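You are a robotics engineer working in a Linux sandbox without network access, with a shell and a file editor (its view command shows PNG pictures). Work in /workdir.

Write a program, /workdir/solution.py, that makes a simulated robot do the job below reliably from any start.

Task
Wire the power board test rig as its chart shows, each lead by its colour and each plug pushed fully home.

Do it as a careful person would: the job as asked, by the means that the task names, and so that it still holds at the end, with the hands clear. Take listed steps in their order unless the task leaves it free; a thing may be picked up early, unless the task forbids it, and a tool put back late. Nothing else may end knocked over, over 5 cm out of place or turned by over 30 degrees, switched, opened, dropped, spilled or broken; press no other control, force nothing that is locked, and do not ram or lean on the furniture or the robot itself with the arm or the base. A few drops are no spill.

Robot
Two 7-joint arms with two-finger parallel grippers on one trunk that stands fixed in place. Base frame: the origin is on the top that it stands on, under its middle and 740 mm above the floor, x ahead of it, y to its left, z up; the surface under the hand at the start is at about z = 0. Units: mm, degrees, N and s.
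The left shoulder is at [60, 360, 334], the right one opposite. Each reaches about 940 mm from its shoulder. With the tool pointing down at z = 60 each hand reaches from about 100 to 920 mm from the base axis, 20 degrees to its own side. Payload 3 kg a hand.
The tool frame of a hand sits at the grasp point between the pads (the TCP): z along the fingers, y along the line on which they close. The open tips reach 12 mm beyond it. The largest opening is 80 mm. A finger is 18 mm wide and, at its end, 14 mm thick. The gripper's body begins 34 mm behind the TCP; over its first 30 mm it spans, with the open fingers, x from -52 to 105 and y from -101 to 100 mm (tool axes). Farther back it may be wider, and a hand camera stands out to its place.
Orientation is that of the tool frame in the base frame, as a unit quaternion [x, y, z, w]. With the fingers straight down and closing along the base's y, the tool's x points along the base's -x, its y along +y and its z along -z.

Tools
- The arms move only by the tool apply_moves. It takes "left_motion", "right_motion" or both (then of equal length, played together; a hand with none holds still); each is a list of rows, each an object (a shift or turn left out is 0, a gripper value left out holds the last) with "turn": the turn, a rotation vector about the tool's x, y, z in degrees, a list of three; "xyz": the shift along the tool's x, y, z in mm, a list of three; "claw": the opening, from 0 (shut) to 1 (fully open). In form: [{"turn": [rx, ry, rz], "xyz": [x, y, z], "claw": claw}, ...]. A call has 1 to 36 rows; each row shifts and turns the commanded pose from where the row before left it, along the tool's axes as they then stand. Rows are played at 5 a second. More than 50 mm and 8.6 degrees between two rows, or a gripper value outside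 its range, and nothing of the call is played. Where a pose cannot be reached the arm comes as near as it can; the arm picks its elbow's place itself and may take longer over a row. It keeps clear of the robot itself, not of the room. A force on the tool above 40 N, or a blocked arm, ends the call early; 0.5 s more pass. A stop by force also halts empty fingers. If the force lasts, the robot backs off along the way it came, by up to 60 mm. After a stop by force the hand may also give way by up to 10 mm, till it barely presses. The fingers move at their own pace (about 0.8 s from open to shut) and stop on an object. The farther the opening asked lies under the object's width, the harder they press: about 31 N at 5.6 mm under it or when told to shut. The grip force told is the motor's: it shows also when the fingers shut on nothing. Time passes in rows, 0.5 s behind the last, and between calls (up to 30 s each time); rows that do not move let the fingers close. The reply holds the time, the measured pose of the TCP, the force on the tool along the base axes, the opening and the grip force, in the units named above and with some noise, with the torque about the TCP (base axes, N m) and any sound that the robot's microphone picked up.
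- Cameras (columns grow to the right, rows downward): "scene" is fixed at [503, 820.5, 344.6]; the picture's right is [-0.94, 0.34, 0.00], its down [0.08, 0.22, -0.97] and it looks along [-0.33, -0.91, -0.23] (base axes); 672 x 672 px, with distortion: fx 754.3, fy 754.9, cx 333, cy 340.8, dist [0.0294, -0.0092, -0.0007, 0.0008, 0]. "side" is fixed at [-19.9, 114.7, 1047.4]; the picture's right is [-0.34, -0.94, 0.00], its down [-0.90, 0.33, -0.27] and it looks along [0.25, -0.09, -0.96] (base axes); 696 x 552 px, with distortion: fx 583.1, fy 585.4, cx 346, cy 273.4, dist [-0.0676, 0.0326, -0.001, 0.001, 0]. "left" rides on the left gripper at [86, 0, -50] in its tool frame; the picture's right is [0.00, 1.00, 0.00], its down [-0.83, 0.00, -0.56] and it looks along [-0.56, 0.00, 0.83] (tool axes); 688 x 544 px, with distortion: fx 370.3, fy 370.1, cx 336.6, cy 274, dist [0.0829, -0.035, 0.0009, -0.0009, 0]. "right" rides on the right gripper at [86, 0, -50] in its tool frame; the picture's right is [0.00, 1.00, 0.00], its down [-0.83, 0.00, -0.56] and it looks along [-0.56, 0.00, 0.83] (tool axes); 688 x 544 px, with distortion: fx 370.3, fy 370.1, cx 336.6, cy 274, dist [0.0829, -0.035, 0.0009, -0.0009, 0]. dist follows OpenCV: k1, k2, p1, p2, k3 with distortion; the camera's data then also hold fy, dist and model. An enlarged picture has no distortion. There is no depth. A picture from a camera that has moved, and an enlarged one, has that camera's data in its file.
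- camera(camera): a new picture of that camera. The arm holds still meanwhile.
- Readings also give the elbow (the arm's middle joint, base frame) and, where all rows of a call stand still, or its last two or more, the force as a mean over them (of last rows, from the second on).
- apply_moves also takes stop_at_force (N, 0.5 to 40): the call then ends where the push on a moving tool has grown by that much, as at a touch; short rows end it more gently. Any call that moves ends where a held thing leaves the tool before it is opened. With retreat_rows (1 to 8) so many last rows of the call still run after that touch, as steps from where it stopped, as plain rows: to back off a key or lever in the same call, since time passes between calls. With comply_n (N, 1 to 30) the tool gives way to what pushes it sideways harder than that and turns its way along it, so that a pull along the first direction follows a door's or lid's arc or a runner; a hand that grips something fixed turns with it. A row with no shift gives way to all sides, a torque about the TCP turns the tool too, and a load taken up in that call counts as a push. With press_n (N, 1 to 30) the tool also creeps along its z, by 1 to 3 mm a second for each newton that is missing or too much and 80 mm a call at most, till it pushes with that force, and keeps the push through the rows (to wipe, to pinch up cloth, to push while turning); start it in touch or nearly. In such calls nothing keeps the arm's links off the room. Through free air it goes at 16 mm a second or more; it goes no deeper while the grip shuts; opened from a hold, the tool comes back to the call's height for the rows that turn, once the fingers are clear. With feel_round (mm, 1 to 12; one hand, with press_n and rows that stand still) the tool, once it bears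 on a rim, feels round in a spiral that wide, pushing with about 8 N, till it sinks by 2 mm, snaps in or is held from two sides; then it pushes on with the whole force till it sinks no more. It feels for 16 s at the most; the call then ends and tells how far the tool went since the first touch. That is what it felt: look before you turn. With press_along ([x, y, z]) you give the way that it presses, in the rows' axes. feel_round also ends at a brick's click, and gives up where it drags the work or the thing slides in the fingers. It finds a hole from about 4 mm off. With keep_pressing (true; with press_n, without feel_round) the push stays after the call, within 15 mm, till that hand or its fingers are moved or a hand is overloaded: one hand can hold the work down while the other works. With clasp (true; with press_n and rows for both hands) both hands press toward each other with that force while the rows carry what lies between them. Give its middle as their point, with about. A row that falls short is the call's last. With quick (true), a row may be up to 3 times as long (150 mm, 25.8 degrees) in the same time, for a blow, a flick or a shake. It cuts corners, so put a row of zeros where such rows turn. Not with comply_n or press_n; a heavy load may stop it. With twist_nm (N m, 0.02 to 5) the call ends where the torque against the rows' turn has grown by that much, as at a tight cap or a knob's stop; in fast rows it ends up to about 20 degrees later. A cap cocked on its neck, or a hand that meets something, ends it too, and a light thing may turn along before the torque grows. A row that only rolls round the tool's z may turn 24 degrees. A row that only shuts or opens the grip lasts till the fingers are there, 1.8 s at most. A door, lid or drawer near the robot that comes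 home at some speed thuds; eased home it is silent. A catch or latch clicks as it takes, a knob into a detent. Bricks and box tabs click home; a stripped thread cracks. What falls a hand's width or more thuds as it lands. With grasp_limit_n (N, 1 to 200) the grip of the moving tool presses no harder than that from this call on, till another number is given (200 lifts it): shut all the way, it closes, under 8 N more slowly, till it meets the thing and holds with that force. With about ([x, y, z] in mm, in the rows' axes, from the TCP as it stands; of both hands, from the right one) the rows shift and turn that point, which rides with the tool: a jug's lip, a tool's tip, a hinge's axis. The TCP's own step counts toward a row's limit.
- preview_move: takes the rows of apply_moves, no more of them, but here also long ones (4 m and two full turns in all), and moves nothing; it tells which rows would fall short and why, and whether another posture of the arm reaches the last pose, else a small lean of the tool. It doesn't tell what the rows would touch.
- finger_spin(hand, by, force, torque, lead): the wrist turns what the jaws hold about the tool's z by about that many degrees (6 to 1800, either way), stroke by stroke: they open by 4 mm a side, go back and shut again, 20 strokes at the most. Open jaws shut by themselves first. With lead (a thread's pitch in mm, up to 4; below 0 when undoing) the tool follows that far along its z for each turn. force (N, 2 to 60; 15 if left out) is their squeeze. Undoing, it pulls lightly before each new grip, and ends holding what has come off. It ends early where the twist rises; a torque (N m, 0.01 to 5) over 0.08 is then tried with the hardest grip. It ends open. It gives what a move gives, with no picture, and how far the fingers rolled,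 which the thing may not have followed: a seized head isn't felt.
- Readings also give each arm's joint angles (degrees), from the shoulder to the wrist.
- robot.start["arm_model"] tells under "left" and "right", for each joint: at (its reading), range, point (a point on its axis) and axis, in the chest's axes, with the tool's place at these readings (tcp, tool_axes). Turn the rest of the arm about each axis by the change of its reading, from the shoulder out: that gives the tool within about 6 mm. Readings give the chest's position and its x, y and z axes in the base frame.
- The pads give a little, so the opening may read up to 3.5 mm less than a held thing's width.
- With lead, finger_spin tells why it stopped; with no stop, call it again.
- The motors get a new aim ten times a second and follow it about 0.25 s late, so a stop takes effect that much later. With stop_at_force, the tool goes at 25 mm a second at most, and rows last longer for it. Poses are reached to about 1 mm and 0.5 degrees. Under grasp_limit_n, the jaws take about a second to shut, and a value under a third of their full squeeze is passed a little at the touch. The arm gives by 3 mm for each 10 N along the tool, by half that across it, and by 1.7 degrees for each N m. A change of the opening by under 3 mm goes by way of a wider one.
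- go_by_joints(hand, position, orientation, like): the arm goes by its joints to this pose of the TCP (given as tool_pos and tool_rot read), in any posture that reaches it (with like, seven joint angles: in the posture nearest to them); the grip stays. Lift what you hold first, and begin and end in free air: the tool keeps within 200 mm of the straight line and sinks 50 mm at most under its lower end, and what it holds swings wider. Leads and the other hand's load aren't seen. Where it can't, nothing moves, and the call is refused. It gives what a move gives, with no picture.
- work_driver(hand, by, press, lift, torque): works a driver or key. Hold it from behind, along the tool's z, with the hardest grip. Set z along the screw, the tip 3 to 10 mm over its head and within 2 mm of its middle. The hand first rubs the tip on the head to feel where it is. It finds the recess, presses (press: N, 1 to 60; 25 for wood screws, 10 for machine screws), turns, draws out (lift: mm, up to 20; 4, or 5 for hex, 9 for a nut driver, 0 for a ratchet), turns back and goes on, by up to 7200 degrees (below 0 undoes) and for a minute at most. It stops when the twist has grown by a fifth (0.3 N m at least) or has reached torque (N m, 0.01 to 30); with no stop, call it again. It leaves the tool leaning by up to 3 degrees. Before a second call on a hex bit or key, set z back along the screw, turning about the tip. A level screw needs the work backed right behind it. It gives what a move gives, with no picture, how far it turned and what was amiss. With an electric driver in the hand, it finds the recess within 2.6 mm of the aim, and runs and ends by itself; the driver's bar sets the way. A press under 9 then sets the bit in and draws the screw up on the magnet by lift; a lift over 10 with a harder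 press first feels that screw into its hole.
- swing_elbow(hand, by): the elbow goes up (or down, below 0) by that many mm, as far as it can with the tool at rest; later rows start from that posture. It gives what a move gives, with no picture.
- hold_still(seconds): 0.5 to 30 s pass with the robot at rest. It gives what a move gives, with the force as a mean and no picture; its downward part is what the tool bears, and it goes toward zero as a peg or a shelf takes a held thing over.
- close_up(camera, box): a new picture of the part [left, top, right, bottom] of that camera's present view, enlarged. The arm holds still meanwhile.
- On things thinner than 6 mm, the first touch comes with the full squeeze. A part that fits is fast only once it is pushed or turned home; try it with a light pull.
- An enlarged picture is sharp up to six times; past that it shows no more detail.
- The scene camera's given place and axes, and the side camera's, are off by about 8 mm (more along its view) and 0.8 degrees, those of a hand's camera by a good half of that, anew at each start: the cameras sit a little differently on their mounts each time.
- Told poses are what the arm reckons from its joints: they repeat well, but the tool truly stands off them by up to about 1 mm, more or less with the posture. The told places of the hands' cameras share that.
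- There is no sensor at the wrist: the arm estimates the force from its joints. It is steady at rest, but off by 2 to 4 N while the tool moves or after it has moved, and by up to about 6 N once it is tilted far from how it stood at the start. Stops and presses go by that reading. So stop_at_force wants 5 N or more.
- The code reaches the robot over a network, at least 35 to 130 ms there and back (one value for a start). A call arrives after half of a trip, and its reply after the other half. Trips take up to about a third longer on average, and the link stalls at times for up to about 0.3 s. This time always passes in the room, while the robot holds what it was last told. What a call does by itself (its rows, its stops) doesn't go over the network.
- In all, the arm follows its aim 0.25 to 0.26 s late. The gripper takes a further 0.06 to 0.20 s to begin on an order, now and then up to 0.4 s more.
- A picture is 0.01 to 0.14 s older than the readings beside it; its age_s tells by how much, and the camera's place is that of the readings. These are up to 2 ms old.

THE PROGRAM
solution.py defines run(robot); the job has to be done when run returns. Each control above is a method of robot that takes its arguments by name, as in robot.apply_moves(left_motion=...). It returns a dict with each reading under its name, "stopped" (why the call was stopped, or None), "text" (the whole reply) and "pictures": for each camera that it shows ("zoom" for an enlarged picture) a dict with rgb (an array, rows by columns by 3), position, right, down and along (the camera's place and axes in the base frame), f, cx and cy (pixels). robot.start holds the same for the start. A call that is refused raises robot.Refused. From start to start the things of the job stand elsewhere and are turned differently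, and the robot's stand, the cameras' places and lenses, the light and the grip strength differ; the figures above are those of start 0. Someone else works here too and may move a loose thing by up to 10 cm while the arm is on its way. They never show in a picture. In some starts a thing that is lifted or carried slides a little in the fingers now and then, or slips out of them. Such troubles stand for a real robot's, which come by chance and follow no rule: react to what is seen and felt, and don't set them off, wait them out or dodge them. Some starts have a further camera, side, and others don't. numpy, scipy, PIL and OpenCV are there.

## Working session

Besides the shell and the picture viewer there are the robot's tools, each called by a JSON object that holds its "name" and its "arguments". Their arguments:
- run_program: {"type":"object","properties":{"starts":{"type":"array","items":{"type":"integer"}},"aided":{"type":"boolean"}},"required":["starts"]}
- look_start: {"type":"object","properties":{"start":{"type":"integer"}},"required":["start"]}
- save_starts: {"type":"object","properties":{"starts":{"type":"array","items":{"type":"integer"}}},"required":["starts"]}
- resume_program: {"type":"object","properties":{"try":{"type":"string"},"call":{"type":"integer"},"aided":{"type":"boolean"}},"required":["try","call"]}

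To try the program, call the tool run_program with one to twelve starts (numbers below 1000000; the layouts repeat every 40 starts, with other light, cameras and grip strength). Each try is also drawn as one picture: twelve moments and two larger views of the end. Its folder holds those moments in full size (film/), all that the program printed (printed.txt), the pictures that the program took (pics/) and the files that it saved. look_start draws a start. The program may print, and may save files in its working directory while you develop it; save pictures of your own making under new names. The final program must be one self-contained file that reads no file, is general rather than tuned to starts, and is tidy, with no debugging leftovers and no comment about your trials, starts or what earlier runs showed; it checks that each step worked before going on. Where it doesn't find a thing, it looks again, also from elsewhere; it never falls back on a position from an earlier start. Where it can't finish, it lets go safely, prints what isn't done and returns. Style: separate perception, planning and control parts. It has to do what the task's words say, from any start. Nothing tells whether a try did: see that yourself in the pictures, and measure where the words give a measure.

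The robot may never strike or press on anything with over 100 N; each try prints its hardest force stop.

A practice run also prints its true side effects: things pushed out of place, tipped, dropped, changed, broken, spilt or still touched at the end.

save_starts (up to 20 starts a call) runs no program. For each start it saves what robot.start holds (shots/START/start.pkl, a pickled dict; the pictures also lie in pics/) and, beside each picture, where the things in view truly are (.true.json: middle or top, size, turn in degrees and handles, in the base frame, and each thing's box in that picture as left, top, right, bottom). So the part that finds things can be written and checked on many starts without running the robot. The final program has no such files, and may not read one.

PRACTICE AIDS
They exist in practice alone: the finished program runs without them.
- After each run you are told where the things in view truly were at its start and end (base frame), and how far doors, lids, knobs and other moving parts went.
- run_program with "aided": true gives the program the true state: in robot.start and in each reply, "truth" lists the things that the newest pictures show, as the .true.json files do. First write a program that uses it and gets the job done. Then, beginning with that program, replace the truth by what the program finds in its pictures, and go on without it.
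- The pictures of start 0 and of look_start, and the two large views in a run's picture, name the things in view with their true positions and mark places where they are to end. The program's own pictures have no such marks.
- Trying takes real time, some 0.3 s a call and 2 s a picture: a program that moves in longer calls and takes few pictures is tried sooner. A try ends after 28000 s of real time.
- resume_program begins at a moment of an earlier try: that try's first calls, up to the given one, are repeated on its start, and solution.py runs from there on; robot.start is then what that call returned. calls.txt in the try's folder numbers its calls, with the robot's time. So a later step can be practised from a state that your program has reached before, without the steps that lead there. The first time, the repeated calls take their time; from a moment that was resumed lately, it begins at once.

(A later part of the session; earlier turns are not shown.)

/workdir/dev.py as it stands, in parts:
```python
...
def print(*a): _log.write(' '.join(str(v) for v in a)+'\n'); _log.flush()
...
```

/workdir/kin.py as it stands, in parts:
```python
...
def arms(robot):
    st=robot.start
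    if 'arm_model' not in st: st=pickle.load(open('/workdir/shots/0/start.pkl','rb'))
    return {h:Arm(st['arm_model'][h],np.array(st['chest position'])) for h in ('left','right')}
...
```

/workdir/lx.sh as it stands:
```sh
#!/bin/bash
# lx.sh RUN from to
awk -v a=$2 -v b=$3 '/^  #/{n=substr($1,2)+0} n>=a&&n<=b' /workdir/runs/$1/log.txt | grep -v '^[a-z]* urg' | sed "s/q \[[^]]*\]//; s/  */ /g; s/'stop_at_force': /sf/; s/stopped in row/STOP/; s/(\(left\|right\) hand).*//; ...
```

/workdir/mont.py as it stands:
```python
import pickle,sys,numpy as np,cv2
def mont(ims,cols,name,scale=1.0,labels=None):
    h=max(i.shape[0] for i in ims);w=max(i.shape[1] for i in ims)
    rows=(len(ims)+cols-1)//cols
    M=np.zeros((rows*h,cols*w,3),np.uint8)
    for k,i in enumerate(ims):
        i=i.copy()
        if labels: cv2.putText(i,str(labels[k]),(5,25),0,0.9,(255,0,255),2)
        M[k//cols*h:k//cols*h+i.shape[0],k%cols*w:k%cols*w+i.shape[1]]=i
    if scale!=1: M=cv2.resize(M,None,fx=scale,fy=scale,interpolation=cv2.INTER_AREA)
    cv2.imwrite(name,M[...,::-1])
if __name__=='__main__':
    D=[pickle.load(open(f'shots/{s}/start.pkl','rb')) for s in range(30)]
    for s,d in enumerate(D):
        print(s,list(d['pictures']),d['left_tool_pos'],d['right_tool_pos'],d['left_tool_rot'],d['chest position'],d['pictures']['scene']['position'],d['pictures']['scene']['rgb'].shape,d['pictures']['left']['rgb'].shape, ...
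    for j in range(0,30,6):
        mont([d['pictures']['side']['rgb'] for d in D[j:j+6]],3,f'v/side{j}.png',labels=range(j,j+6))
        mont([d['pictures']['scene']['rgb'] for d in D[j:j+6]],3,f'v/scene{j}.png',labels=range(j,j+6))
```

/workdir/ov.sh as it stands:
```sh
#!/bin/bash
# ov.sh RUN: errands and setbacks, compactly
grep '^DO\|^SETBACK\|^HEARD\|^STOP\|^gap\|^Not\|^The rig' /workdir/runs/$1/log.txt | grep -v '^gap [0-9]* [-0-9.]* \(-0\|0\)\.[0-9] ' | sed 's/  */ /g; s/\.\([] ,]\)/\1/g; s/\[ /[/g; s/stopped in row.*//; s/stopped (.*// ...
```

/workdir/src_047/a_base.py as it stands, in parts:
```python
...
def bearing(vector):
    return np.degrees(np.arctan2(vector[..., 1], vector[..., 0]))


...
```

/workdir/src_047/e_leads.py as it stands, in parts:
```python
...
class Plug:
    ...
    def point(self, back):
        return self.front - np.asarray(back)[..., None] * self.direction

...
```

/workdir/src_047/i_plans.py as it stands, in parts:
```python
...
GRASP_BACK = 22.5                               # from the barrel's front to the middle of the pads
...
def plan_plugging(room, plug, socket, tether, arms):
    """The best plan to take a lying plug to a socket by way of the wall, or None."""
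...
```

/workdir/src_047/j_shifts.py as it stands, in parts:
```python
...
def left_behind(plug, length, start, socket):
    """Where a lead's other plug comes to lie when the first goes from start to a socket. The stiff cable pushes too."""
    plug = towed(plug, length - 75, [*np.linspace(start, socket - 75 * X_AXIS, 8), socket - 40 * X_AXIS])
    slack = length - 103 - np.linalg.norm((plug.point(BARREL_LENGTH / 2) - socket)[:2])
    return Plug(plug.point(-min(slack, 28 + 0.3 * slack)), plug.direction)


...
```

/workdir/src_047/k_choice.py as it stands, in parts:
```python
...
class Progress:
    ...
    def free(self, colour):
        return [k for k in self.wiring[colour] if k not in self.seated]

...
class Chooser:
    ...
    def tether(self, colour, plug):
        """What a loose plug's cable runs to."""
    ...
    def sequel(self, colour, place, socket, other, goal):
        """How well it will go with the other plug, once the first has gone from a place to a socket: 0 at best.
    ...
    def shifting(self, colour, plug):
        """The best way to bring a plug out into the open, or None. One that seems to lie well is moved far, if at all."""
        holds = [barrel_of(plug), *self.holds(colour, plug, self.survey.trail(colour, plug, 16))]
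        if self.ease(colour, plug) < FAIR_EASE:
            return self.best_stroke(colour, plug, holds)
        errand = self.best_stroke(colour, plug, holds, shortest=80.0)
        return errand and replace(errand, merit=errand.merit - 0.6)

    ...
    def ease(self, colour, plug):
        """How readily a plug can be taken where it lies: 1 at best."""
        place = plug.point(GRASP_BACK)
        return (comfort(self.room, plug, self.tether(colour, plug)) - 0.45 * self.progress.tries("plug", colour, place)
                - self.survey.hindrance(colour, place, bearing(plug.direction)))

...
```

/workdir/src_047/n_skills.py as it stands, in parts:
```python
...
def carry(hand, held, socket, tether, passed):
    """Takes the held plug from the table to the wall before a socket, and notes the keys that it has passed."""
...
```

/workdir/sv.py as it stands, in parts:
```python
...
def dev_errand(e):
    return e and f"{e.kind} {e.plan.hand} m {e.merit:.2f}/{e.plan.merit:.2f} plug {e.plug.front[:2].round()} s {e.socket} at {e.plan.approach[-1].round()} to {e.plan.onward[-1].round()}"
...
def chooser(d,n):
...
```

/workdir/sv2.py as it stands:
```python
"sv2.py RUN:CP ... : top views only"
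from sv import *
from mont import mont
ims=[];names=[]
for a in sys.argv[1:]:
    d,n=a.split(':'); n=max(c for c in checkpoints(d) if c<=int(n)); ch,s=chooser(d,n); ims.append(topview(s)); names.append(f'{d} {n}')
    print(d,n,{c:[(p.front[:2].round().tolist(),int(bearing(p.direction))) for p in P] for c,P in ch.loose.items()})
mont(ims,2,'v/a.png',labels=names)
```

View /workdir/v/a.png

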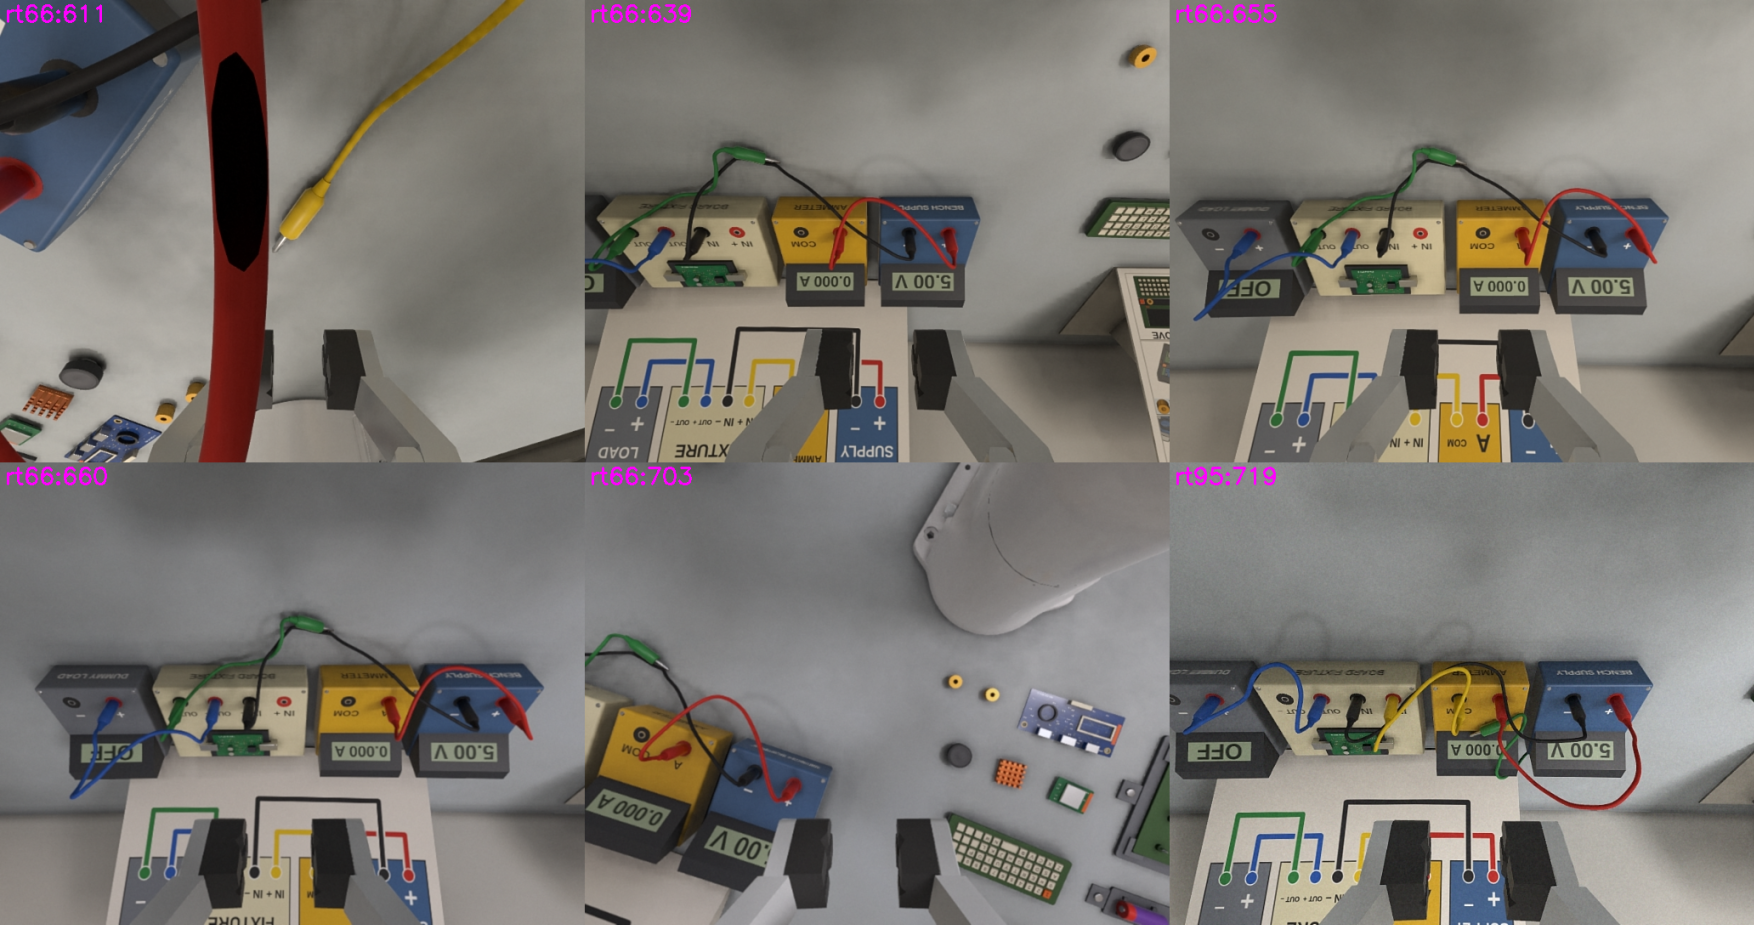

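View /workdir/runs/047_start66/film/09_1376s.png

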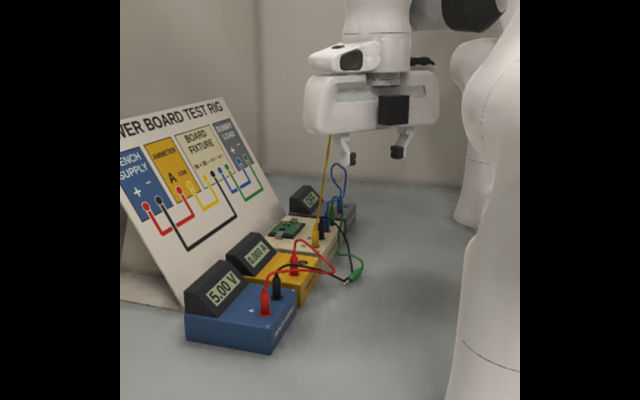

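```bash
cd /workdir && grep -n "^yellow urg" runs/047_start66/log.txt | tail -9 | head -4 | cut -c1-170; grep "^green urg" runs/047_start95/log.txt | sed -n 3,24p | cut -c1-150 | uniq; python3 sv2.py 047_start95:221 047_start95:242 047_start95:268 047_start95:643 047_start66:496 047_start66:575 2>&1 | tail -3; grep CHECKPOINT runs/047_start95/log.txt | cut -d' ' -f2 | tr '\n' ' ';  grep CHECKPOINT runs/047_start66/log.txt | cut -d' ' -f2 | tr '\n' ' '; cat sv.py
```

```text
820:yellow urg -1.00 [] None
856:yellow urg -1.00 [] None
880:yellow urg -1.00 [] None
963:yellow urg -1.00 [] None
green urg 3.00 [([322.0, -239.0], -50)] drag left m 0.41/0.41 plug [ 322. -239.] s None at [ 298. -155.   12.  350.    0.] to [ 194. -117.   18.  350.
green urg 3.00 [([330.0, -289.0], -69)] rake left m 0.52/0.52 plug [ 330. -289.] s None at [ 322. -276.   16.  180.   20.] to [ 295. -276.   16.  180.
green urg 3.00 [([331.0, -289.0], -69)] rake left m 0.09/0.09 plug [ 331. -289.] s None at [ 313. -182.   13.  180.    0.] to [ 197. -182.   13.  180.
green urg 3.00 [([333.0, -287.0], -69)] drag left m 0.13/0.13 plug [ 333. -287.] s None at [ 288. -165.   12.  260.    0.] to [ 151. -115.   18.  260.
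green urg 3.00 [([333.0, -287.0], -69)] rake left m 0.04/0.04 plug [ 333. -287.] s None at [ 302. -166.   13.  180.    0.] to [ 184. -166.   13.  180.
green urg 3.00 [([331.0, -290.0], -69)] rake left m -0.27/-0.27 plug [ 331. -290.] s None at [ 303. -168.   13.  180.    0.] to [ 185. -168.   13.  18
green urg 3.00 [([331.0, -289.0], -69)] rake left m -0.31/-0.31 plug [ 331. -289.] s None at [ 305. -168.   13.  180.    0.] to [ 217. -168.   13.  18
green urg 3.00 [([333.0, -289.0], -69)] drag right m -1.04/-1.04 plug [ 333. -289.] s None at [ 302. -152.   12.    0.    0.] to [289. -74.  18.   0. 
green urg 3.00 [([326.0, -291.0], -90)] None
green urg 3.00 [([326.0, -292.0], -90)] None
green urg -1.00 [([285.0, 424.0], 0)] drag left m -0.29/-0.29 plug [285. 424.] s None at [276. 424.  15. 180. -30.] to [302. 281.  21. 180. -30.]
green urg -1.00 [([285.0, 424.0], 0)] drag left m -0.61/-0.61 plug [285. 424.] s None at [276. 424.  15. 180. -30.] to [302. 281.  21. 180. -30.]
green urg -1.00 [([255.0, 425.0], 180)] None
green urg -1.00 [] None
047_start95 643 {'green': [([326.0, -292.0], -90)]}
047_start66 493 {'yellow': [([238.0, 181.0], 80), ([185.0, -139.0], -100)], 'green': [([294.0, 38.0], 59)]}
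047_start66 572 {'yellow': [([254.0, 199.0], 100)], 'green': [([288.0, 34.0], 70)]}
36 62 106 149 176 221 240 268 294 340 395 438 463 511 557 599 643 744 782 864 945 36 78 121 146 182 227 251 295 337 382 424 458 493 529 572 677 718 769 814 899 984 "offline: redo the choice made after a checkpoint:  sv.py RUN CHECKPOINT [v]"
from load import *
import re
def pk(f): return pickle.load(open(f,'rb'))
def dev_errand(e):
    return e and f"{e.kind} {e.plan.hand} m {e.merit:.2f}/{e.plan.merit:.2f} plug {e.plug.front[:2].round()} s {e.socket} at {e.plan.approach[-1].round()} to {e.plan.onward[-1].round()}"
def checkpoints(d): return [int(l.split()[1]) for l in open(f'runs/{d}/log.txt') if l.startswith('CHECKPOINT')]
def chooser(d,n):
    S=pk(f'runs/{d}/state{n}.pkl'); room=parked_room(); vars(room).update({k:v for k,v in S['_room'].items() if k!='resting'})
    pr=Progress(None,None); vars(pr).update(S['progress']); cams=[]; on=False
    for l in open(f'runs/{d}/log.txt'):
        if l.startswith('CHECKPOINT'): on=int(l.split()[1])==n
        if l.startswith('DO'): on=False
        m=re.match(r'  #(\d+) camera (left|right)',l)
        if m and on: cams.append((int(m[1]),m[2]))
    V=[View(pk(f'runs/{d}/p{k}.pkl')['pictures'][h],S['_hands'][h]['mount']) for k,h in cams]
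    grid=level_grid((-70,room.front_x-2),(-470,450),PLUG_RADIUS,MAP_STEP)
    sights=[Sight(v,grid,room.solid_distance) for v in V]
    return Chooser(room,pr,Survey(sights)),sights
def topview(sights):
    g=level_grid((0,440),(-430,430),PLUG_RADIUS,MAP_STEP)
    w=[s.view.shows(g)*~s.view.behind_fingers(g)/np.linalg.norm(g-s.view.position,axis=-1)+1e-9/np.linalg.norm(g-s.view.position,axis=-1) for s in sights]
    return np.choose(np.argmax(w,0)[...,None],[s.view.sample(g) for s in sights]).astype(np.uint8)[::-1,::-1]
if __name__=='__main__':
    from mont import mont
    d=sys.argv[1]; ims=[]; C=checkpoints(d); names=[]
    for n in map(int,sys.argv[2:]):
        n=max(c for c in C if c<=n); ch,sights=chooser(d,n); ims.append(topview(sights)); names.append(n)
        c=max(ch.loose,key=ch.urgency)
        print(n,c,*['(%d,%d,%d comfort %.2f hind %.2f)'%(*p.front[:2],bearing(p.direction),comfort(ch.room,p,ch.tether(c,ch.loose[c][0])),ch.survey.hindrance(c,p.point(GRASP_BACK),bearing(p.direction))) for p in ch.loose[c]],'tether %.0f'%ch.tether(c,ch.loose[c][0]).reach)
        print('    P',dev_errand(ch.plugging(c))); print('    N',dev_errand(ch.next_errand()))
    mont(ims,2,'v/a.png',labels=names)
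```

```bash
cd /workdir && python3 sv.py 047_start66 572; python3 sv2.py 047_start95:176 047_start95:221 047_start95:240 047_start95:268 047_start95:643 047_start66:572 > /dev/null 2>&1; ./lx.sh 047_start95 196 268 | grep -v "hold_\|camera\|go_by" | cut -c1-100 | tail -48
```

```text
572 yellow (253,198,100 comfort 0.60 hind 0.00) tether 230
    P None
    N drag right m 0.12/0.72 plug [254. 199.] s None at [256. 185.  12. 315.   0.] to [242. 106.  18. 315.   0.]
 #202 l 4 {sf18.0} [286.8, -218.4, 37.0] F [-0.7, -0.4, -0.2] w 10.6
 #203 l 18 {sf5} [301.1, -218.1, 36.2] F [-2.9, 0.8, 1.2] w 10.6 STOP 13 
slid -1.4
 #204 l 2 {'grasp_limit_n': 10.0} [301.1, -218.0, 37.2] F [-1.7, 0.6, 1.5] w 11.0
 #205 l 34 {sf18.0} [341.8, -218.8, 79.8] F [-3.2, 1.4, -0.7] w 11.0
 #206 l 2 {'grasp_limit_n': 200.0} [341.8, -218.5, 80.7] F [-1.2, 1.8, -1.0] w 10.6
 #207 l 10 {sf13} [365.4, -219.3, 94.8] F [2.3, 1.8, 0.3] w 10.6
 #208 l 3 {'press_n': 20, 'feel_round': 6} [364.3, -218.9, 71.8] F [-0.3, 1.3, 1.6] w 10.6 snap STOP
insert [-0.4 -0.3 -3.9] ok
 #209 l 1 [364.4, -219.0, 71.8] F [0.3, 0.7, 1.2] w 16.7
 #210 l 2 {sf18.0} [358.2, -218.8, 70.3] F [1.4, 2.7, 1.0] w 16.7
 #211 l 2 {'grasp_limit_n': 200.0} [358.0, -218.7, 70.1] F [1.1, 3.7, 0.6] w 10.6
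 #212 l 11 {sf24} [358.0, -219.2, 70.0] F [0.4, 3.3, 1.2] w 10.6 STOP 10 
 #213 l 1 [358.0, -219.2, 70.0] F [0.0, 1.8, 0.5] w 19.8
 #214 l 2 {sf9.0} [378.0, -218.3, 69.6] F [-0.6, 2.1, 0.5] w 19.8
push [20.5 0.3 -0.6]
 #215 l 1 [377.7, -218.4, 69.7] F [-0.5, 2.0, 1.5] w 19.8
 #216 l 20 {sf9.0} [378.7, -218.6, 305.1] F [-0.8, 1.0, -1.6] w 19.8
 #217 l 1 [378.8, -218.6, 304.9] F [-0.9, 1.3, -2.0] w 19.8
 #221 close_up left
gap 221 -219.0 0.0 1.00 []
CHECKPOINT 221 [1, 5, 7] t 451.6 cpu 32
DO 228 green drag left m 0.41/0.41 plug [ 322. -239.] s None at [ 298. -155. 12. 350. 0.] to [ 194. 
 #229 l 1 [490.0, 330.0, 540.3] F [0.2, 2.2, -0.1] w 16.7
 #234 l 3 [297.6, -155.2, 225.8] F [-1.1, 1.5, 0.8] w 16.7
 #235 l 9 {sf18.0} [297.6, -155.0, 97.6] F [-1.2, 0.1, 1.4] w 16.7
rod [ 297.5 -155. 2.2] 146 [0. 0. 0.] 0.00
SETBACK 237 drag>find_hold the green lead is not where it was seen
 #238 l 1 [297.6, -154.8, 97.5] F [-0.6, -0.2, 1.7] w 19.8
 #239 l 21 {sf9.0} [297.7, -155.7, 338.4] F [0.0, 0.5, 1.1] w 19.8
 #240 l 1 [297.3, -155.6, 338.6] F [-0.6, 0.5, 1.3] w 19.8
CHECKPOINT 240 [1, 5, 7] t 488.8 cpu 33
DO 249 green rake left m 0.52/0.52 plug [ 330. -289.] s None at [ 322. -276. 16. 180. 20.] to [ 295.
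 #250 l 1 [489.7, 329.2, 540.1] F [0.1, 0.0, -0.5] w 16.7
 #255 l 3 [322.4, -275.7, 225.5] F [0.1, 1.6, 0.7] w 16.7
 #256 l 9 {sf18.0} [322.8, -276.3, 100.6] F [2.0, 0.5, 2.5] w 16.7
rod [ 324.4 -276.3 8. ] -61 [-0.9 -0.3 2.5] 0.72
 #259 l 1 [322.7, -276.2, 100.8] F [2.4, 0.0, 3.0] w 5.3
 #260 l 10 {sf14} [322.3, -276.2, 33.8] F [0.2, -1.3, 1.0] w 5.3
 #261 l 7 {sf6} [322.1, -276.2, 25.8] F [1.4, 0.0, 2.9] w 5.3 STOP 5 
 #262 l 6 {sf18.0} [295.4, -275.9, 24.6] F [1.8, 1.1, 0.2] w 5.3
 #263 l 1 [295.2, -276.2, 49.3] F [-0.1, -0.1, 0.7] w 5.3
 #264 l 1 [295.2, -276.2, 49.2] F [0.0, 0.0, 0.7] w 20.5
 #265 l 1 {sf9.0} [295.2, -276.0, 57.1] F [0.1, -0.2, 0.6] w 20.5
 #266 l 1 [295.1, -275.9, 57.9] F [0.0, -0.1, 0.4] w 69.5
 #267 l 24 {sf9.0} [294.3, -277.3, 340.6] F [2.0, 0.4, 0.4] w 69.5
 #268 l 1 [294.3, -277.3, 340.5] F [2.0, 0.2, 0.6] w 19.8
CHECKPOINT 268 [1, 5, 7] t 543.4 cpu 34
```

View /workdir/v/a.png

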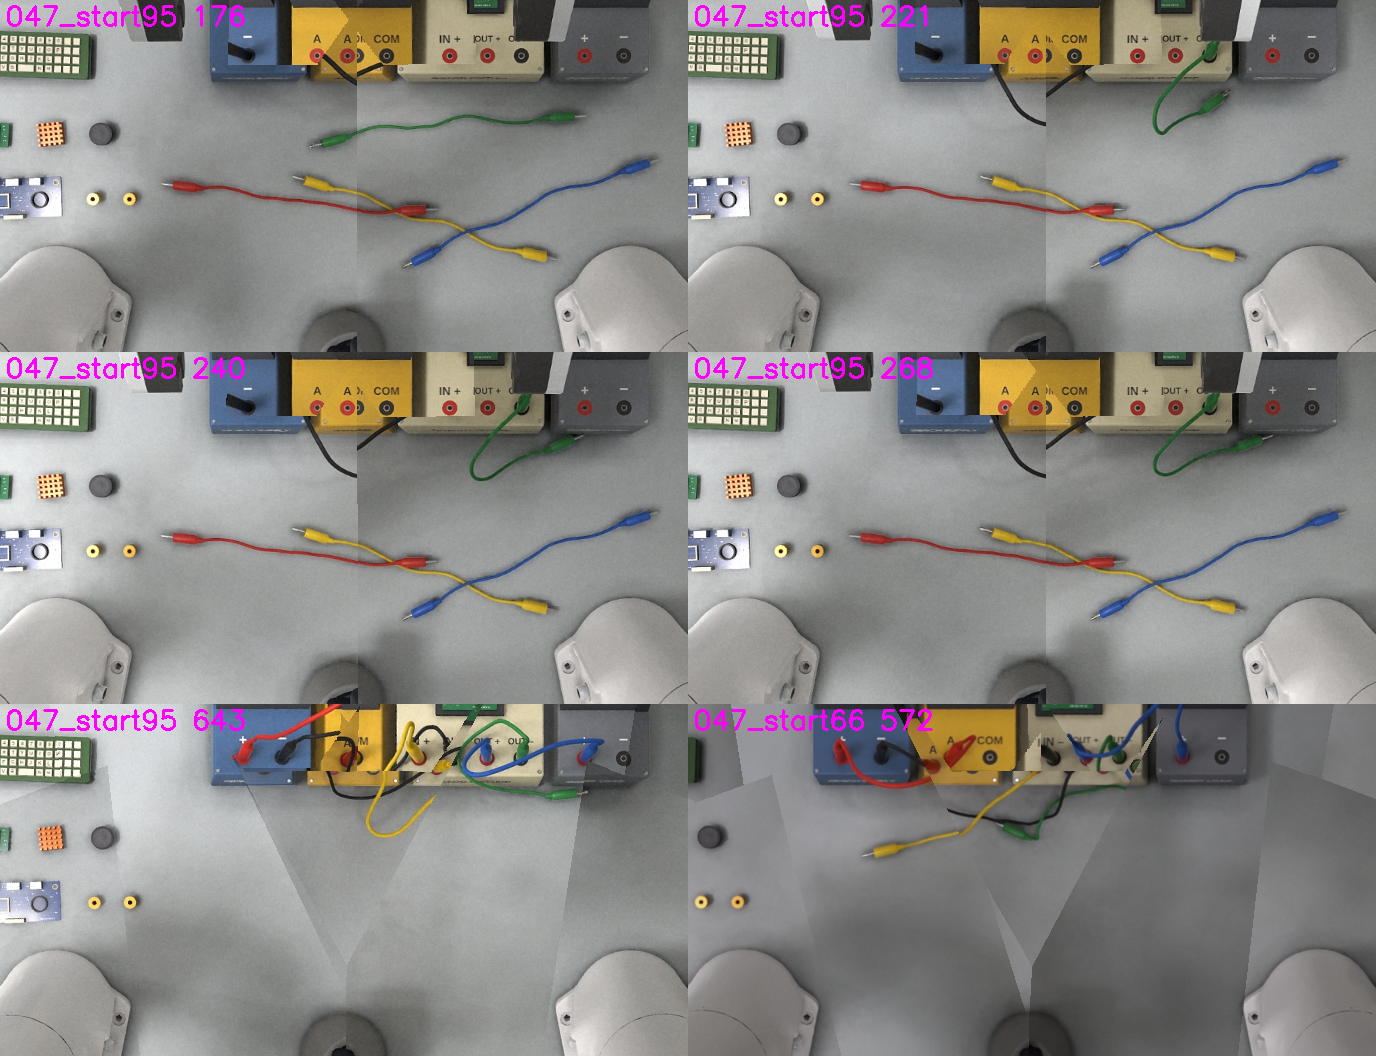

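```bash
cd /workdir && sed -n '/^class Survey/,/^def plug_gap/p' src/e_leads.py | head -110; cat > t38.py <<'EOF'
from sv import *
d,n,c=sys.argv[1],int(sys.argv[2]),sys.argv[3]
ch,s=chooser(d,n); free=ch.progress.free(c); S=ch.progress.sockets[free]
for n,p in enumerate(ch.loose[c]):
    t=ch.tether(c,p); place=p.point(GRASP_BACK); print(p.front,bearing(p.direction),'ease',ch.ease(c,p))
    for m,so in enumerate(S):
        pl=plan_plugging(ch.room,p,so,t,list(ch.room.arms.values()))
        print('   ',free[m],'sequel %.2f'%ch.sequel(c,place,so,t.mate,S[1-m]),left_behind(t.mate,ch.progress.lengths[c],place,so).front,pl and (pl.hand,pl.merit))
    print('   shift',dev_errand(ch.shifting(c,p)))
EOF
python3 t38.py 047_start95 176 green
```

```text
class Survey:
    """Where the leads lie, from sights that share a grid."""

    def __init__(self, sights):
        self.grid = sights[0].grid
        nearness = [sight.clear / np.linalg.norm(self.grid - sight.view.position, axis=-1) for sight in sights]
        best = np.argmax(nearness, 0)
        self.maps = {colour: np.choose(best, [sight.maps[colour] for sight in sights]) for colour in COLOURS}
        self.plugs = {colour: spot_plugs(sights, colour) for colour in COLOURS}

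    def cells(self, points):
        cells = np.round((points - self.grid[0, 0])[..., :2] / MAP_STEP).astype(int)
        return np.clip(cells, 0, np.array(self.grid.shape[:2]) - 1)

    def hindrance(self, colour, places, headings):
        """How much other leads are in the way of fingers that take hold at places: 0 is not at all, 1 is badly."""
        others = np.max([flat for other, flat in self.maps.items() if other != colour], 0)
        cells, headings = self.cells(np.reshape(places, (-1, 3))), np.reshape(headings, (-1, 1))
        between, under = (patch_means(others, cells, headings, (-10, 10), across)[:, 0] for across in ((0, 8), (9, 22)))
        return (5 * between + 2.5 * under).reshape(np.shape(places)[:-1])

    def trail(self, colour, plug, bridge):
        """The part of a colour's map that hangs together with a plug, over gaps of up to bridge mm."""
        shown = self.maps[colour] > 0.45
        parts = ndimage.label(ndimage.distance_transform_edt(~shown) <= bridge / 2 / MAP_STEP, np.ones((3, 3)))[0]
        return shown & (parts == parts[tuple(self.cells(plug.point(BARREL_LENGTH / 2)))])

    def joined(self, colour, plugs, bridge):
        """Whether the cable shows from one plug to the other. Where it shows without a gap, no lead lies across it."""
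        return bool(self.trail(colour, plugs[0], bridge)[tuple(self.cells(plugs[1].point(BARREL_LENGTH / 2)))])

    def curl(self, colour, plug, anchor):
        """How far the cable curls round a plug, anticlockwise, from the way it leaves to the anchor that it runs to."""
        middle, leaves = plug.point(BARREL_LENGTH / 2), bearing(-plug.direction)
        offsets = self.grid[self.trail(colour, plug, 16)] - middle
        angles = wrapped(bearing(offsets[np.linalg.norm(offsets, axis=1) > 25]) - leaves)
        curl = wrapped(bearing(anchor - middle) - leaves)
        short_way, long_way = (len(np.unique(angles[side * curl * angles > 30 * abs(curl)] // 15)) for side in (1, -1))
        return curl - 360 * np.sign(curl) * (abs(curl) > 75 and long_way > short_way + 1)

    def cable_holds(self, colour, shown):
        """The places, in a part of a colour's map, where the cable runs straight and alone."""
        flat, cells, headings = self.maps[colour], np.argwhere(shown), np.arange(0, 180, 10)
        scores = (patch_means(flat, cells, headings, (-10, 10), (0.5, 0.5))
                  - patch_means(flat, cells, headings, (-10, 10), (4.5, 6))
                  - 2 * patch_means(flat, cells, headings, (-10, 10), (7.5, 20)))
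        places = self.grid[tuple(cells.T)]
        return [Rod(np.append(places[k, :2], CABLE_RADIUS), headings[scores[k].argmax()], CABLE_RADIUS)
                for k in spaced(places, scores.max(1), 0.45, 18)]


# ---- A plug in its socket ------------------------------------------------------------

def collar_brightness(view, middle):
    """How bright the metal collar round a socket's hole shows, as a share of white. A plug hides it."""
    rim = middle + np.arange(2.0, 4.1, 0.5)[:, None, None] * circle_directions(24)
    return np.percentile(view.sample(rim).min(-1).max(0), 25) / np.percentile(view.image.max(-1), 90)


def plug_gap(view, socket):
[257.37  27.85   5.5 ] 110.0 ease 0.8417039740118668
    7 sequel -0.22 [ 295.05 -327.54    5.5 ] ('left', np.float64(0.5166880801712963))
    9 sequel -1.43 [ 294.18 -314.7     5.5 ] ('left', np.float64(0.5805078300980762))
   shift drag right m 0.11/0.71 plug [257.  28.] s None at [281. -54.  12.  90.   0.] to [206. -81.  18.  90.   0.]
[ 292.5 -290.     5.5] -90.00000000000001 ease 0.9441485910676419
    7 sequel -0.16 [263.05  -3.43   5.5 ] ('left', np.float64(0.7489321796467536))
    9 sequel -1.74 [ 273.79 -112.52    5.5 ] ('left', np.float64(0.7499746563447636))
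   shift drag left m 0.16/0.76 plug [ 292. -290.] s None at [ 292. -276.   12.  -90.    0.] to [ 238. -181.   18.  -90.    0.]
```

```bash
cd /workdir && awk '/^  #/{n=substr($1,2)+0} (n>=450&&n<=457)||(n>=485&&n<=489)' runs/047_start66/log.txt | sed 's/  */ /g' | cut -c1-150; for r in runs/047_*; do echo $(basename $r) $(grep -c '^DO' $r/log.txt) $(grep -c '^DO.*drag' $r/log.txt) $(grep -c '^DO.*rake' $r/log.txt) $(grep -c '^DO.*unplug' $r/log.txt); ./ov.sh $(basename $r) 90 | grep '!\|HEARD\|^gap' | grep -v look_from | grep -v "no loose\|None" | head -12; done
```

```text
 #450 apply l 18 {'stop_at_force': 18.0} [263.4, 40.8, 84.3] q [-38 69 82 154 -96 70 -68] F [-0.2, 2.8, 2.3] w 10.5 t 973.4
 #451 apply l 12 {'stop_at_force': 18.0} [264.5, 27.1, 78.1] q [ -36 70 80 150 -89 68 -161] F [-2.0, 1.7, 2.2] w 10.5 t 976.5
 #452 apply l 3 {'stop_at_force': 18.0} [281.6, 51.4, 65.6] q [ -40 70 78 151 -91 66 -165] F [-0.3, 0.6, 0.4] w 10.5 t 978.4
 #453 apply l 12 {'stop_at_force': 6} [281.6, 50.5, 20.2] q [ -37 72 69 148 -98 63 -163] F [-1.2, 1.4, 0.4] w 10.5 t 981.4
SETBACK 453 plug_in>carry the left hand fell short of its aim
 #454 apply l 1 [281.7, 50.6, 20.2] q [ -37 72 70 148 -98 63 -163] F [-0.9, 1.5, 0.6] w 20.5 t 982.8
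 #455 apply l 1 {'stop_at_force': 9.0} [281.0, 50.6, 27.4] q [ -37 72 71 149 -97 64 -163] F [-0.7, 1.8, 1.5] w 20.5 t 983.8
 #456 apply l 1 [281.1, 50.6, 27.3] q [ -37 72 71 149 -97 64 -163] F [-0.9, 2.2, 1.0] w 70.1 t 985.2
 #457 apply l 27 {'stop_at_force': 9.0} [281.4, 51.4, 340.9] q [ -50 69 122 142 -52 91 -174] F [-0.3, 0.5, 1.2] w 70.1 t 998.3
 #485 apply l 27 {'stop_at_force': 18.0} [264.2, -102.0, 101.9] q [ -15 81 83 130 -86 77 -209] F [-1.5, 0.9, 0.8] w 10.7 t 1064.4
 #486 apply l 12 {'stop_at_force': 18.0} [261.4, 40.1, 99.8] q [ -41 76 85 153 -89 75 -127] F [-1.1, 0.0, 2.3] w 10.7 t 1070.7
 #487 apply l 5 {'stop_at_force': 18.0} [283.9, 25.5, 65.6] q [ -37 78 78 147 -92 73 -164] F [1.0, 1.0, 1.0] w 10.7 t 1073.0
 #488 apply l 12 {'stop_at_force': 6} [284.5, 25.0, 19.5] q [ -34 79 71 145 -99 70 -163] F [0.8, 0.6, 3.6] w 10.7 t 1076.1
SETBACK 488 plug_in>carry the left hand fell short of its aim
 #489 apply l 1 [284.5, 25.1, 19.7] q [ -34 79 71 145 -99 70 -163] F [0.8, 0.1, 3.7] w 19.8 t 1077.1
047_start101 16 6 0 0
  ! 500 drag>find_hold>look_closely>travel>call>call go_by_joints was refused: it found no
gap 673 -191.0 1.0 0.94 []
047_start108 16 4 2 0
  ! 562 rake the left hand was 
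047_start66 18 5 1 0
  ! 453 plug_in>carry the left hand fell short of its aim
  ! 488 plug_in>carry the left hand fell short of its aim
  ! 515 rake the right hand was 
HEARD 629 pop
  ! 715 plug_in>pick_up>roomy_grasp the left hand has too little room there
HEARD 815 thud, thud
047_start67 30 12 2 0
  ! 121 plug_in>pick_up>take_hold the fingers came down on something
  ! 298 drag>take_hold>make_sure_of_hold the fingers stand 0.0 mm apart, which is not what
  ! 324 drag>take_hold>make_sure_of_hold the fingers stand 0.0 mm apart, which is not what
  ! 353 drag>take_hold>make_sure_of_hold the fingers stand 0.0 mm apart, which is not what
  ! 381 drag>take_hold>make_sure_of_hold the fingers stand 0.7 mm apart, which is not what
  ! 667 plug_in>carry the left hand fell short of its aim
  ! 771 plug_in>carry the left hand fell short of its aim
  ! 806 plug_in>carry the left hand fell short of its aim
  ! 833 drag the left hand was 
  ! 868 plug_in>carry the left hand fell short of its aim
  ! 952 plug_in>carry the left hand fell short of its aim
047_start69 27 8 8 0
  ! 376 plug_in>pick_up>take_hold the fingers came down on something
  ! 399 drag>take_hold the fingers came down on something
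  ! 420 rake>roomy_grasp the right hand has too little room there
  ! 442 rake the right hand was 
  ! 534 drag>find_hold>look_closely the left hand fell short of its aim
gap 922 133.0 2.2 0.96 []
gap 942 10.0 1.0 0.68 []
047_start82 23 11 0 0
  ! 379 plug_in>carry the left hand fell short of its aim
  ! 403 drag>roomy_grasp the right hand has too little room there
  ! 451 drag>find_hold the blue lead is not where it was seen
  ! 645 plug_in>pick_up the blue plug is not where it was seen
047_start83 22 8 0 0
  ! 69 plug_in>pick_up>look_closely>travel>call>call go_by_joints was refused: it found no
  ! 111 plug_in>pick_up>roomy_grasp the right hand has too little room there
  ! 135 drag the left hand was 
  ! 158 plug_in>pick_up>take_hold the fingers came down on something
  ! 337 drag the left hand was 
  ! 397 plug_in>carry the left hand fell short of its aim
047_start84 28 12 5 0
  ! 461 drag>find_hold the blue lead is not where it was seen
  ! 481 drag>find_hold the blue lead is not where it was seen
  ! 501 rake>find_hold the blue lead is not where it was seen
  ! 523 drag>take_hold>make_sure_of_hold the fingers stand 0.0 mm apart, which is not what
  ! 674 push_home>make_sure_of_hold the fingers stand 0.0 mm apart, which is not what they
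  ! 870 drag>take_hold the fingers came down on something
gap 1066 137.0 1.8 0.96 []
gap 1084 -95.0 1.0 1.00 []
047_start85 16 5 1 0
  ! 257 drag>take_hold>make_sure_of_hold the fingers stand 8.1 mm apart, which is not what
047_start94 17 2 2 0
  ! 199 plug_in>carry the left hand was 
  ! 345 plug_in>pick_up>look_closely>travel>call>call go_by_joints was refused: it found n
  ! 375 plug_in>carry the right hand fell short of its aim
047_start95 18 7 1 1
  ! 237 drag>find_hold the green lead is not where it was seen
  ! 289 drag the right hand was 
HEARD 676 pop
HEARD 717 thud, thud
  ! 779 drag>roomy_grasp the left hand has too little room there
047_start99 30 11 2 0
  ! 124 plug_in>pick_up>take_hold the fingers came down on something
  ! 252 push_home>make_sure_of_hold the fingers stand 0.0 mm apart, which is not what they
  ! 279 plug_in>pick_up>take_hold>make_sure_of_hold the fingers stand 0.0 mm apart, which 
  ! 428 plug_in>carry the left hand fell short of its aim
  ! 526 drag>find_hold>look_closely the left hand fell short of its aim
gap 763 111.0 2.2 0.84 []
gap 767 111.0 2.4 0.78 []
gap 771 111.0 2.2 0.86 []
gap 793 111.0 1.0 0.94 []
  ! 838 plug_in>carry the left hand fell short of its aim
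  ! 891 drag the left hand was 
HEARD 907 pop
```

```bash
cd /workdir && cat > t39.py <<'EOF'
import glob,re
for f in sorted(glob.glob('runs/047_*/log.txt')):
    L=open(f).read().split('\n')
    for i,l in enumerate(L):
        if 'carry' in l and 'fell short' in l:
            j=i
            while 'grasp_limit' not in L[j]: j-=1
            print(f[9:-8],[x for x in L[:i] if x.startswith('DO')][-1].split(' at ')[1])
            for x in L[j+1:i-2][:4]: print('   ',re.sub(r' +',' ',x).replace("{'stop_at_force': 18.0}",'').replace('apply ','').split(' F ')[0])
EOF
python3 t39.py; grep -c "carry.*fell short" runs/04[45]*/log.txt | tr '\n' ' '; sed -n 449,450p runs/047_start66/calls.txt | cut -c1-400
```

```text
start66 [282.  59.  13. -90.   0.] to [ 288. -233.   71.  180.  -10.]
     #446 l 6  [282.4, 52.0, 62.5] q [ -34 48 72 151 -80 46 -166]
     #447 l 4  [263.3, 27.3, 77.4] q [ -30 48 75 151 -78 47 -163]
     #448 l 12  [264.0, 41.3, 85.3] q [-31 36 77 155 -81 40 -69]
     #449 l 28  [283.9, -165.7, 75.9] q [ -8 85 79 118 -86 70 -209]
start66 [284.  30.  13. -90.   0.] to [ 288. -233.   71.  180.  -10.]
     #483 l 5  [283.7, 26.5, 63.3] q [ -28 49 71 148 -78 47 -166]
     #484 l 5  [263.0, 40.3, 100.0] q [ -37 42 81 154 -71 45 -133]
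     #485 l 27  [264.2, -102.0, 101.9] q [ -15 81 83 130 -86 77 -209]
     #486 l 12  [261.4, 40.1, 99.8] q [ -41 76 85 153 -89 75 -127]
start67 [244. -38.  13. -70.   0.] to [ 288. -169.   71.  180.  -10.]
     #662 l 5  [245.9, -41.0, 63.6] q [ 39 18 22 147 -21 18 -172]
     #663 l 15  [258.1, -103.9, 190.7] q [ 42 4 25 139 -9 33 -138]
     #664 l 20  [260.6, -148.8, 190.0] q [ -7 99 101 122 -89 99 -208]
     #665 l 15  [257.9, -103.5, 190.5] q [-16 76 94 132 -82 83 -97]
start67 [ 251. -104.   13.  -40.    0.] to [ 288. -169.   71.  180.  -10.]
     #766 l 5  [252.6, -103.3, 63.3] q [ 40 24 24 135 -24 24 -128]
     #767 l 16  [263.1, -134.5, 220.5] q [ 35 7 33 129 -6 45 -129]
     #768 l 22  [262.0, -159.6, 241.9] q [ -3 98 107 117 -86 104 -208]
     #769 l 17  [264.2, -135.0, 219.4] q [-10 75 96 122 -74 87 -88]
start67 [ 234. -110.   13.  -80.    0.] to [ 288. -169.   71.  180.  -10.]
     #799 l 5  [233.7, -111.5, 62.5] q [ -5 65 72 129 -80 61 -141]
     #800 l 18  [262.5, -145.0, 230.8] q [-10 50 88 122 -56 68 -81]
     #801 l 24  [260.8, -162.4, 244.7] q [ -2 99 108 117 -87 105 -209]
     #802 l 18  [260.8, -162.2, 242.5] q [ -2 99 108 117 -87 105 -209]
start67 [ 189. -131.   13.  -90.    0.] to [ 288. -169.   71.  180.  -10.]
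     #861 l 5  [189.0, -134.3, 62.8] q [ 22 37 49 131 -51 35 -157]
     #862 l 20  [261.9, -159.4, 243.7] q [ 13 14 57 122 -15 51 -112]
     #863 l 23  [263.1, -165.4, 247.4] q [ -2 99 108 116 -87 106 -208]
     #864 l 18  [261.5, -165.4, 245.0] q [ -2 99 108 116 -87 106 -209]
start67 [ 221. -101.   13.  -70.    0.] to [ 288. -169.   71.  180.  -10.]
     #947 l 5  [219.7, -99.9, 63.5] q [ 28 27 38 137 -38 27 -157]
     #948 l 17  [263.8, -137.6, 223.3] q [ 26 8 42 128 -7 46 -110]
     #949 l 24  [264.5, -160.4, 244.1] q [ -2 99 108 117 -87 106 -208]
     #950 l 19  [262.5, -138.3, 222.8] q [ -9 74 96 121 -73 86 -71]
start82 [209.  66.  13. -40.   0.] to [239. -82.  71. 180. -10.]
     #374 l 5  [213.9, 67.4, 70.1] q [ -12 12 62 164 -48 15 -124]
     #375 l 15  [219.7, -7.1, 191.0] q [-59 20 123 155 -36 39 -90]
     #376 l 24  [218.5, -63.6, 190.4] q [ -20 99 100 139 -86 99 -208]
     #377 l 20  [220.3, -7.1, 190.1] q [-32 70 100 150 -76 80 -67]
start83 [ 221.  -89.   13. -100.    0.] to [288. -81.  71. 180. -10.]
     #390 l 5  [222.0, -90.8, 63.5] q [ 3 43 60 135 -64 41 -164]
     #391 l 19  [262.6, -64.5, 247.7] q [ -42 23 108 139 -30 51 -107]
     #392 l 24  [259.7, -59.7, 241.5] q [ -21 99 107 135 -81 103 -208]
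     #393 l 18  [258.7, -59.0, 239.7] q [ -21 99 107 135 -81 102 -209]
start94 [219.  59.  13.  60.   0.] to [ 288.  110.   71. -180.  -10.]
     #368 r 5  [220.5, 60.5, 63.5] q [ 80 17 -10 146 10 18 -179]
     #369 r 18  [261.2, 90.2, 225.7] q [ 82 -2 -15 139 -4 40 -141]
     #370 r 20  [262.4, 94.6, 229.9] q [ 164 -92 -77 129 -80 97 -208]
     #371 r 17  [261.4, 93.4, 227.9] q [ 164 -92 -77 130 -81 98 -209]
start99 [170. 110.  15. -90.  10.] to [ 240. -119.   79.  180.  -10.]
     #423 l 5  [171.1, 107.7, 65.5] q [ -74 0 139 171 -11 19 -191]
     #424 l 21  [154.2, -55.4, 190.3] q [ -56 4 134 144 -6 48 -185]
     #425 l 13  [195.1, -78.7, 189.9] q [ -15 98 100 138 -87 100 -208]
     #426 l 9  [155.2, -55.2, 191.3] q [ -11 78 98 137 -70 93 -141]
start99 [196. -61.  13. -80.   0.] to [238. -81.  71. 180. -10.]
     #831 l 5  [196.0, -64.2, 62.3] q [ 54 17 15 147 -15 17 -180]
     #832 l 13  [212.1, -73.3, 191.1] q [ 47 -5 24 150 9 26 -200]
     #833 l 13  [210.2, -76.0, 190.0] q [ 162 -99 -81 138 -85 96 -208]
     #834 l 13  [210.3, -75.9, 190.1] q [ 162 -98 -81 138 -85 96 -209]
runs/044_start4/log.txt:0 runs/045_start28/log.txt:0 runs/045_start29/log.txt:0 runs/045_start40/log.txt:0 runs/045_start42/log.txt:0 runs/045_start43/log.txt:0 runs/045_start44/log.txt:1 runs/045_start46/log.txt:0 runs/045_start47/log.txt:0 runs/045_start48/log.txt:0 runs/045_start51/log.txt:0 runs/045_start52/log.txt:0 runs/045_start55/log.txt:0 449 964.5 s apply_moves
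450 973.4 s apply_moves
```

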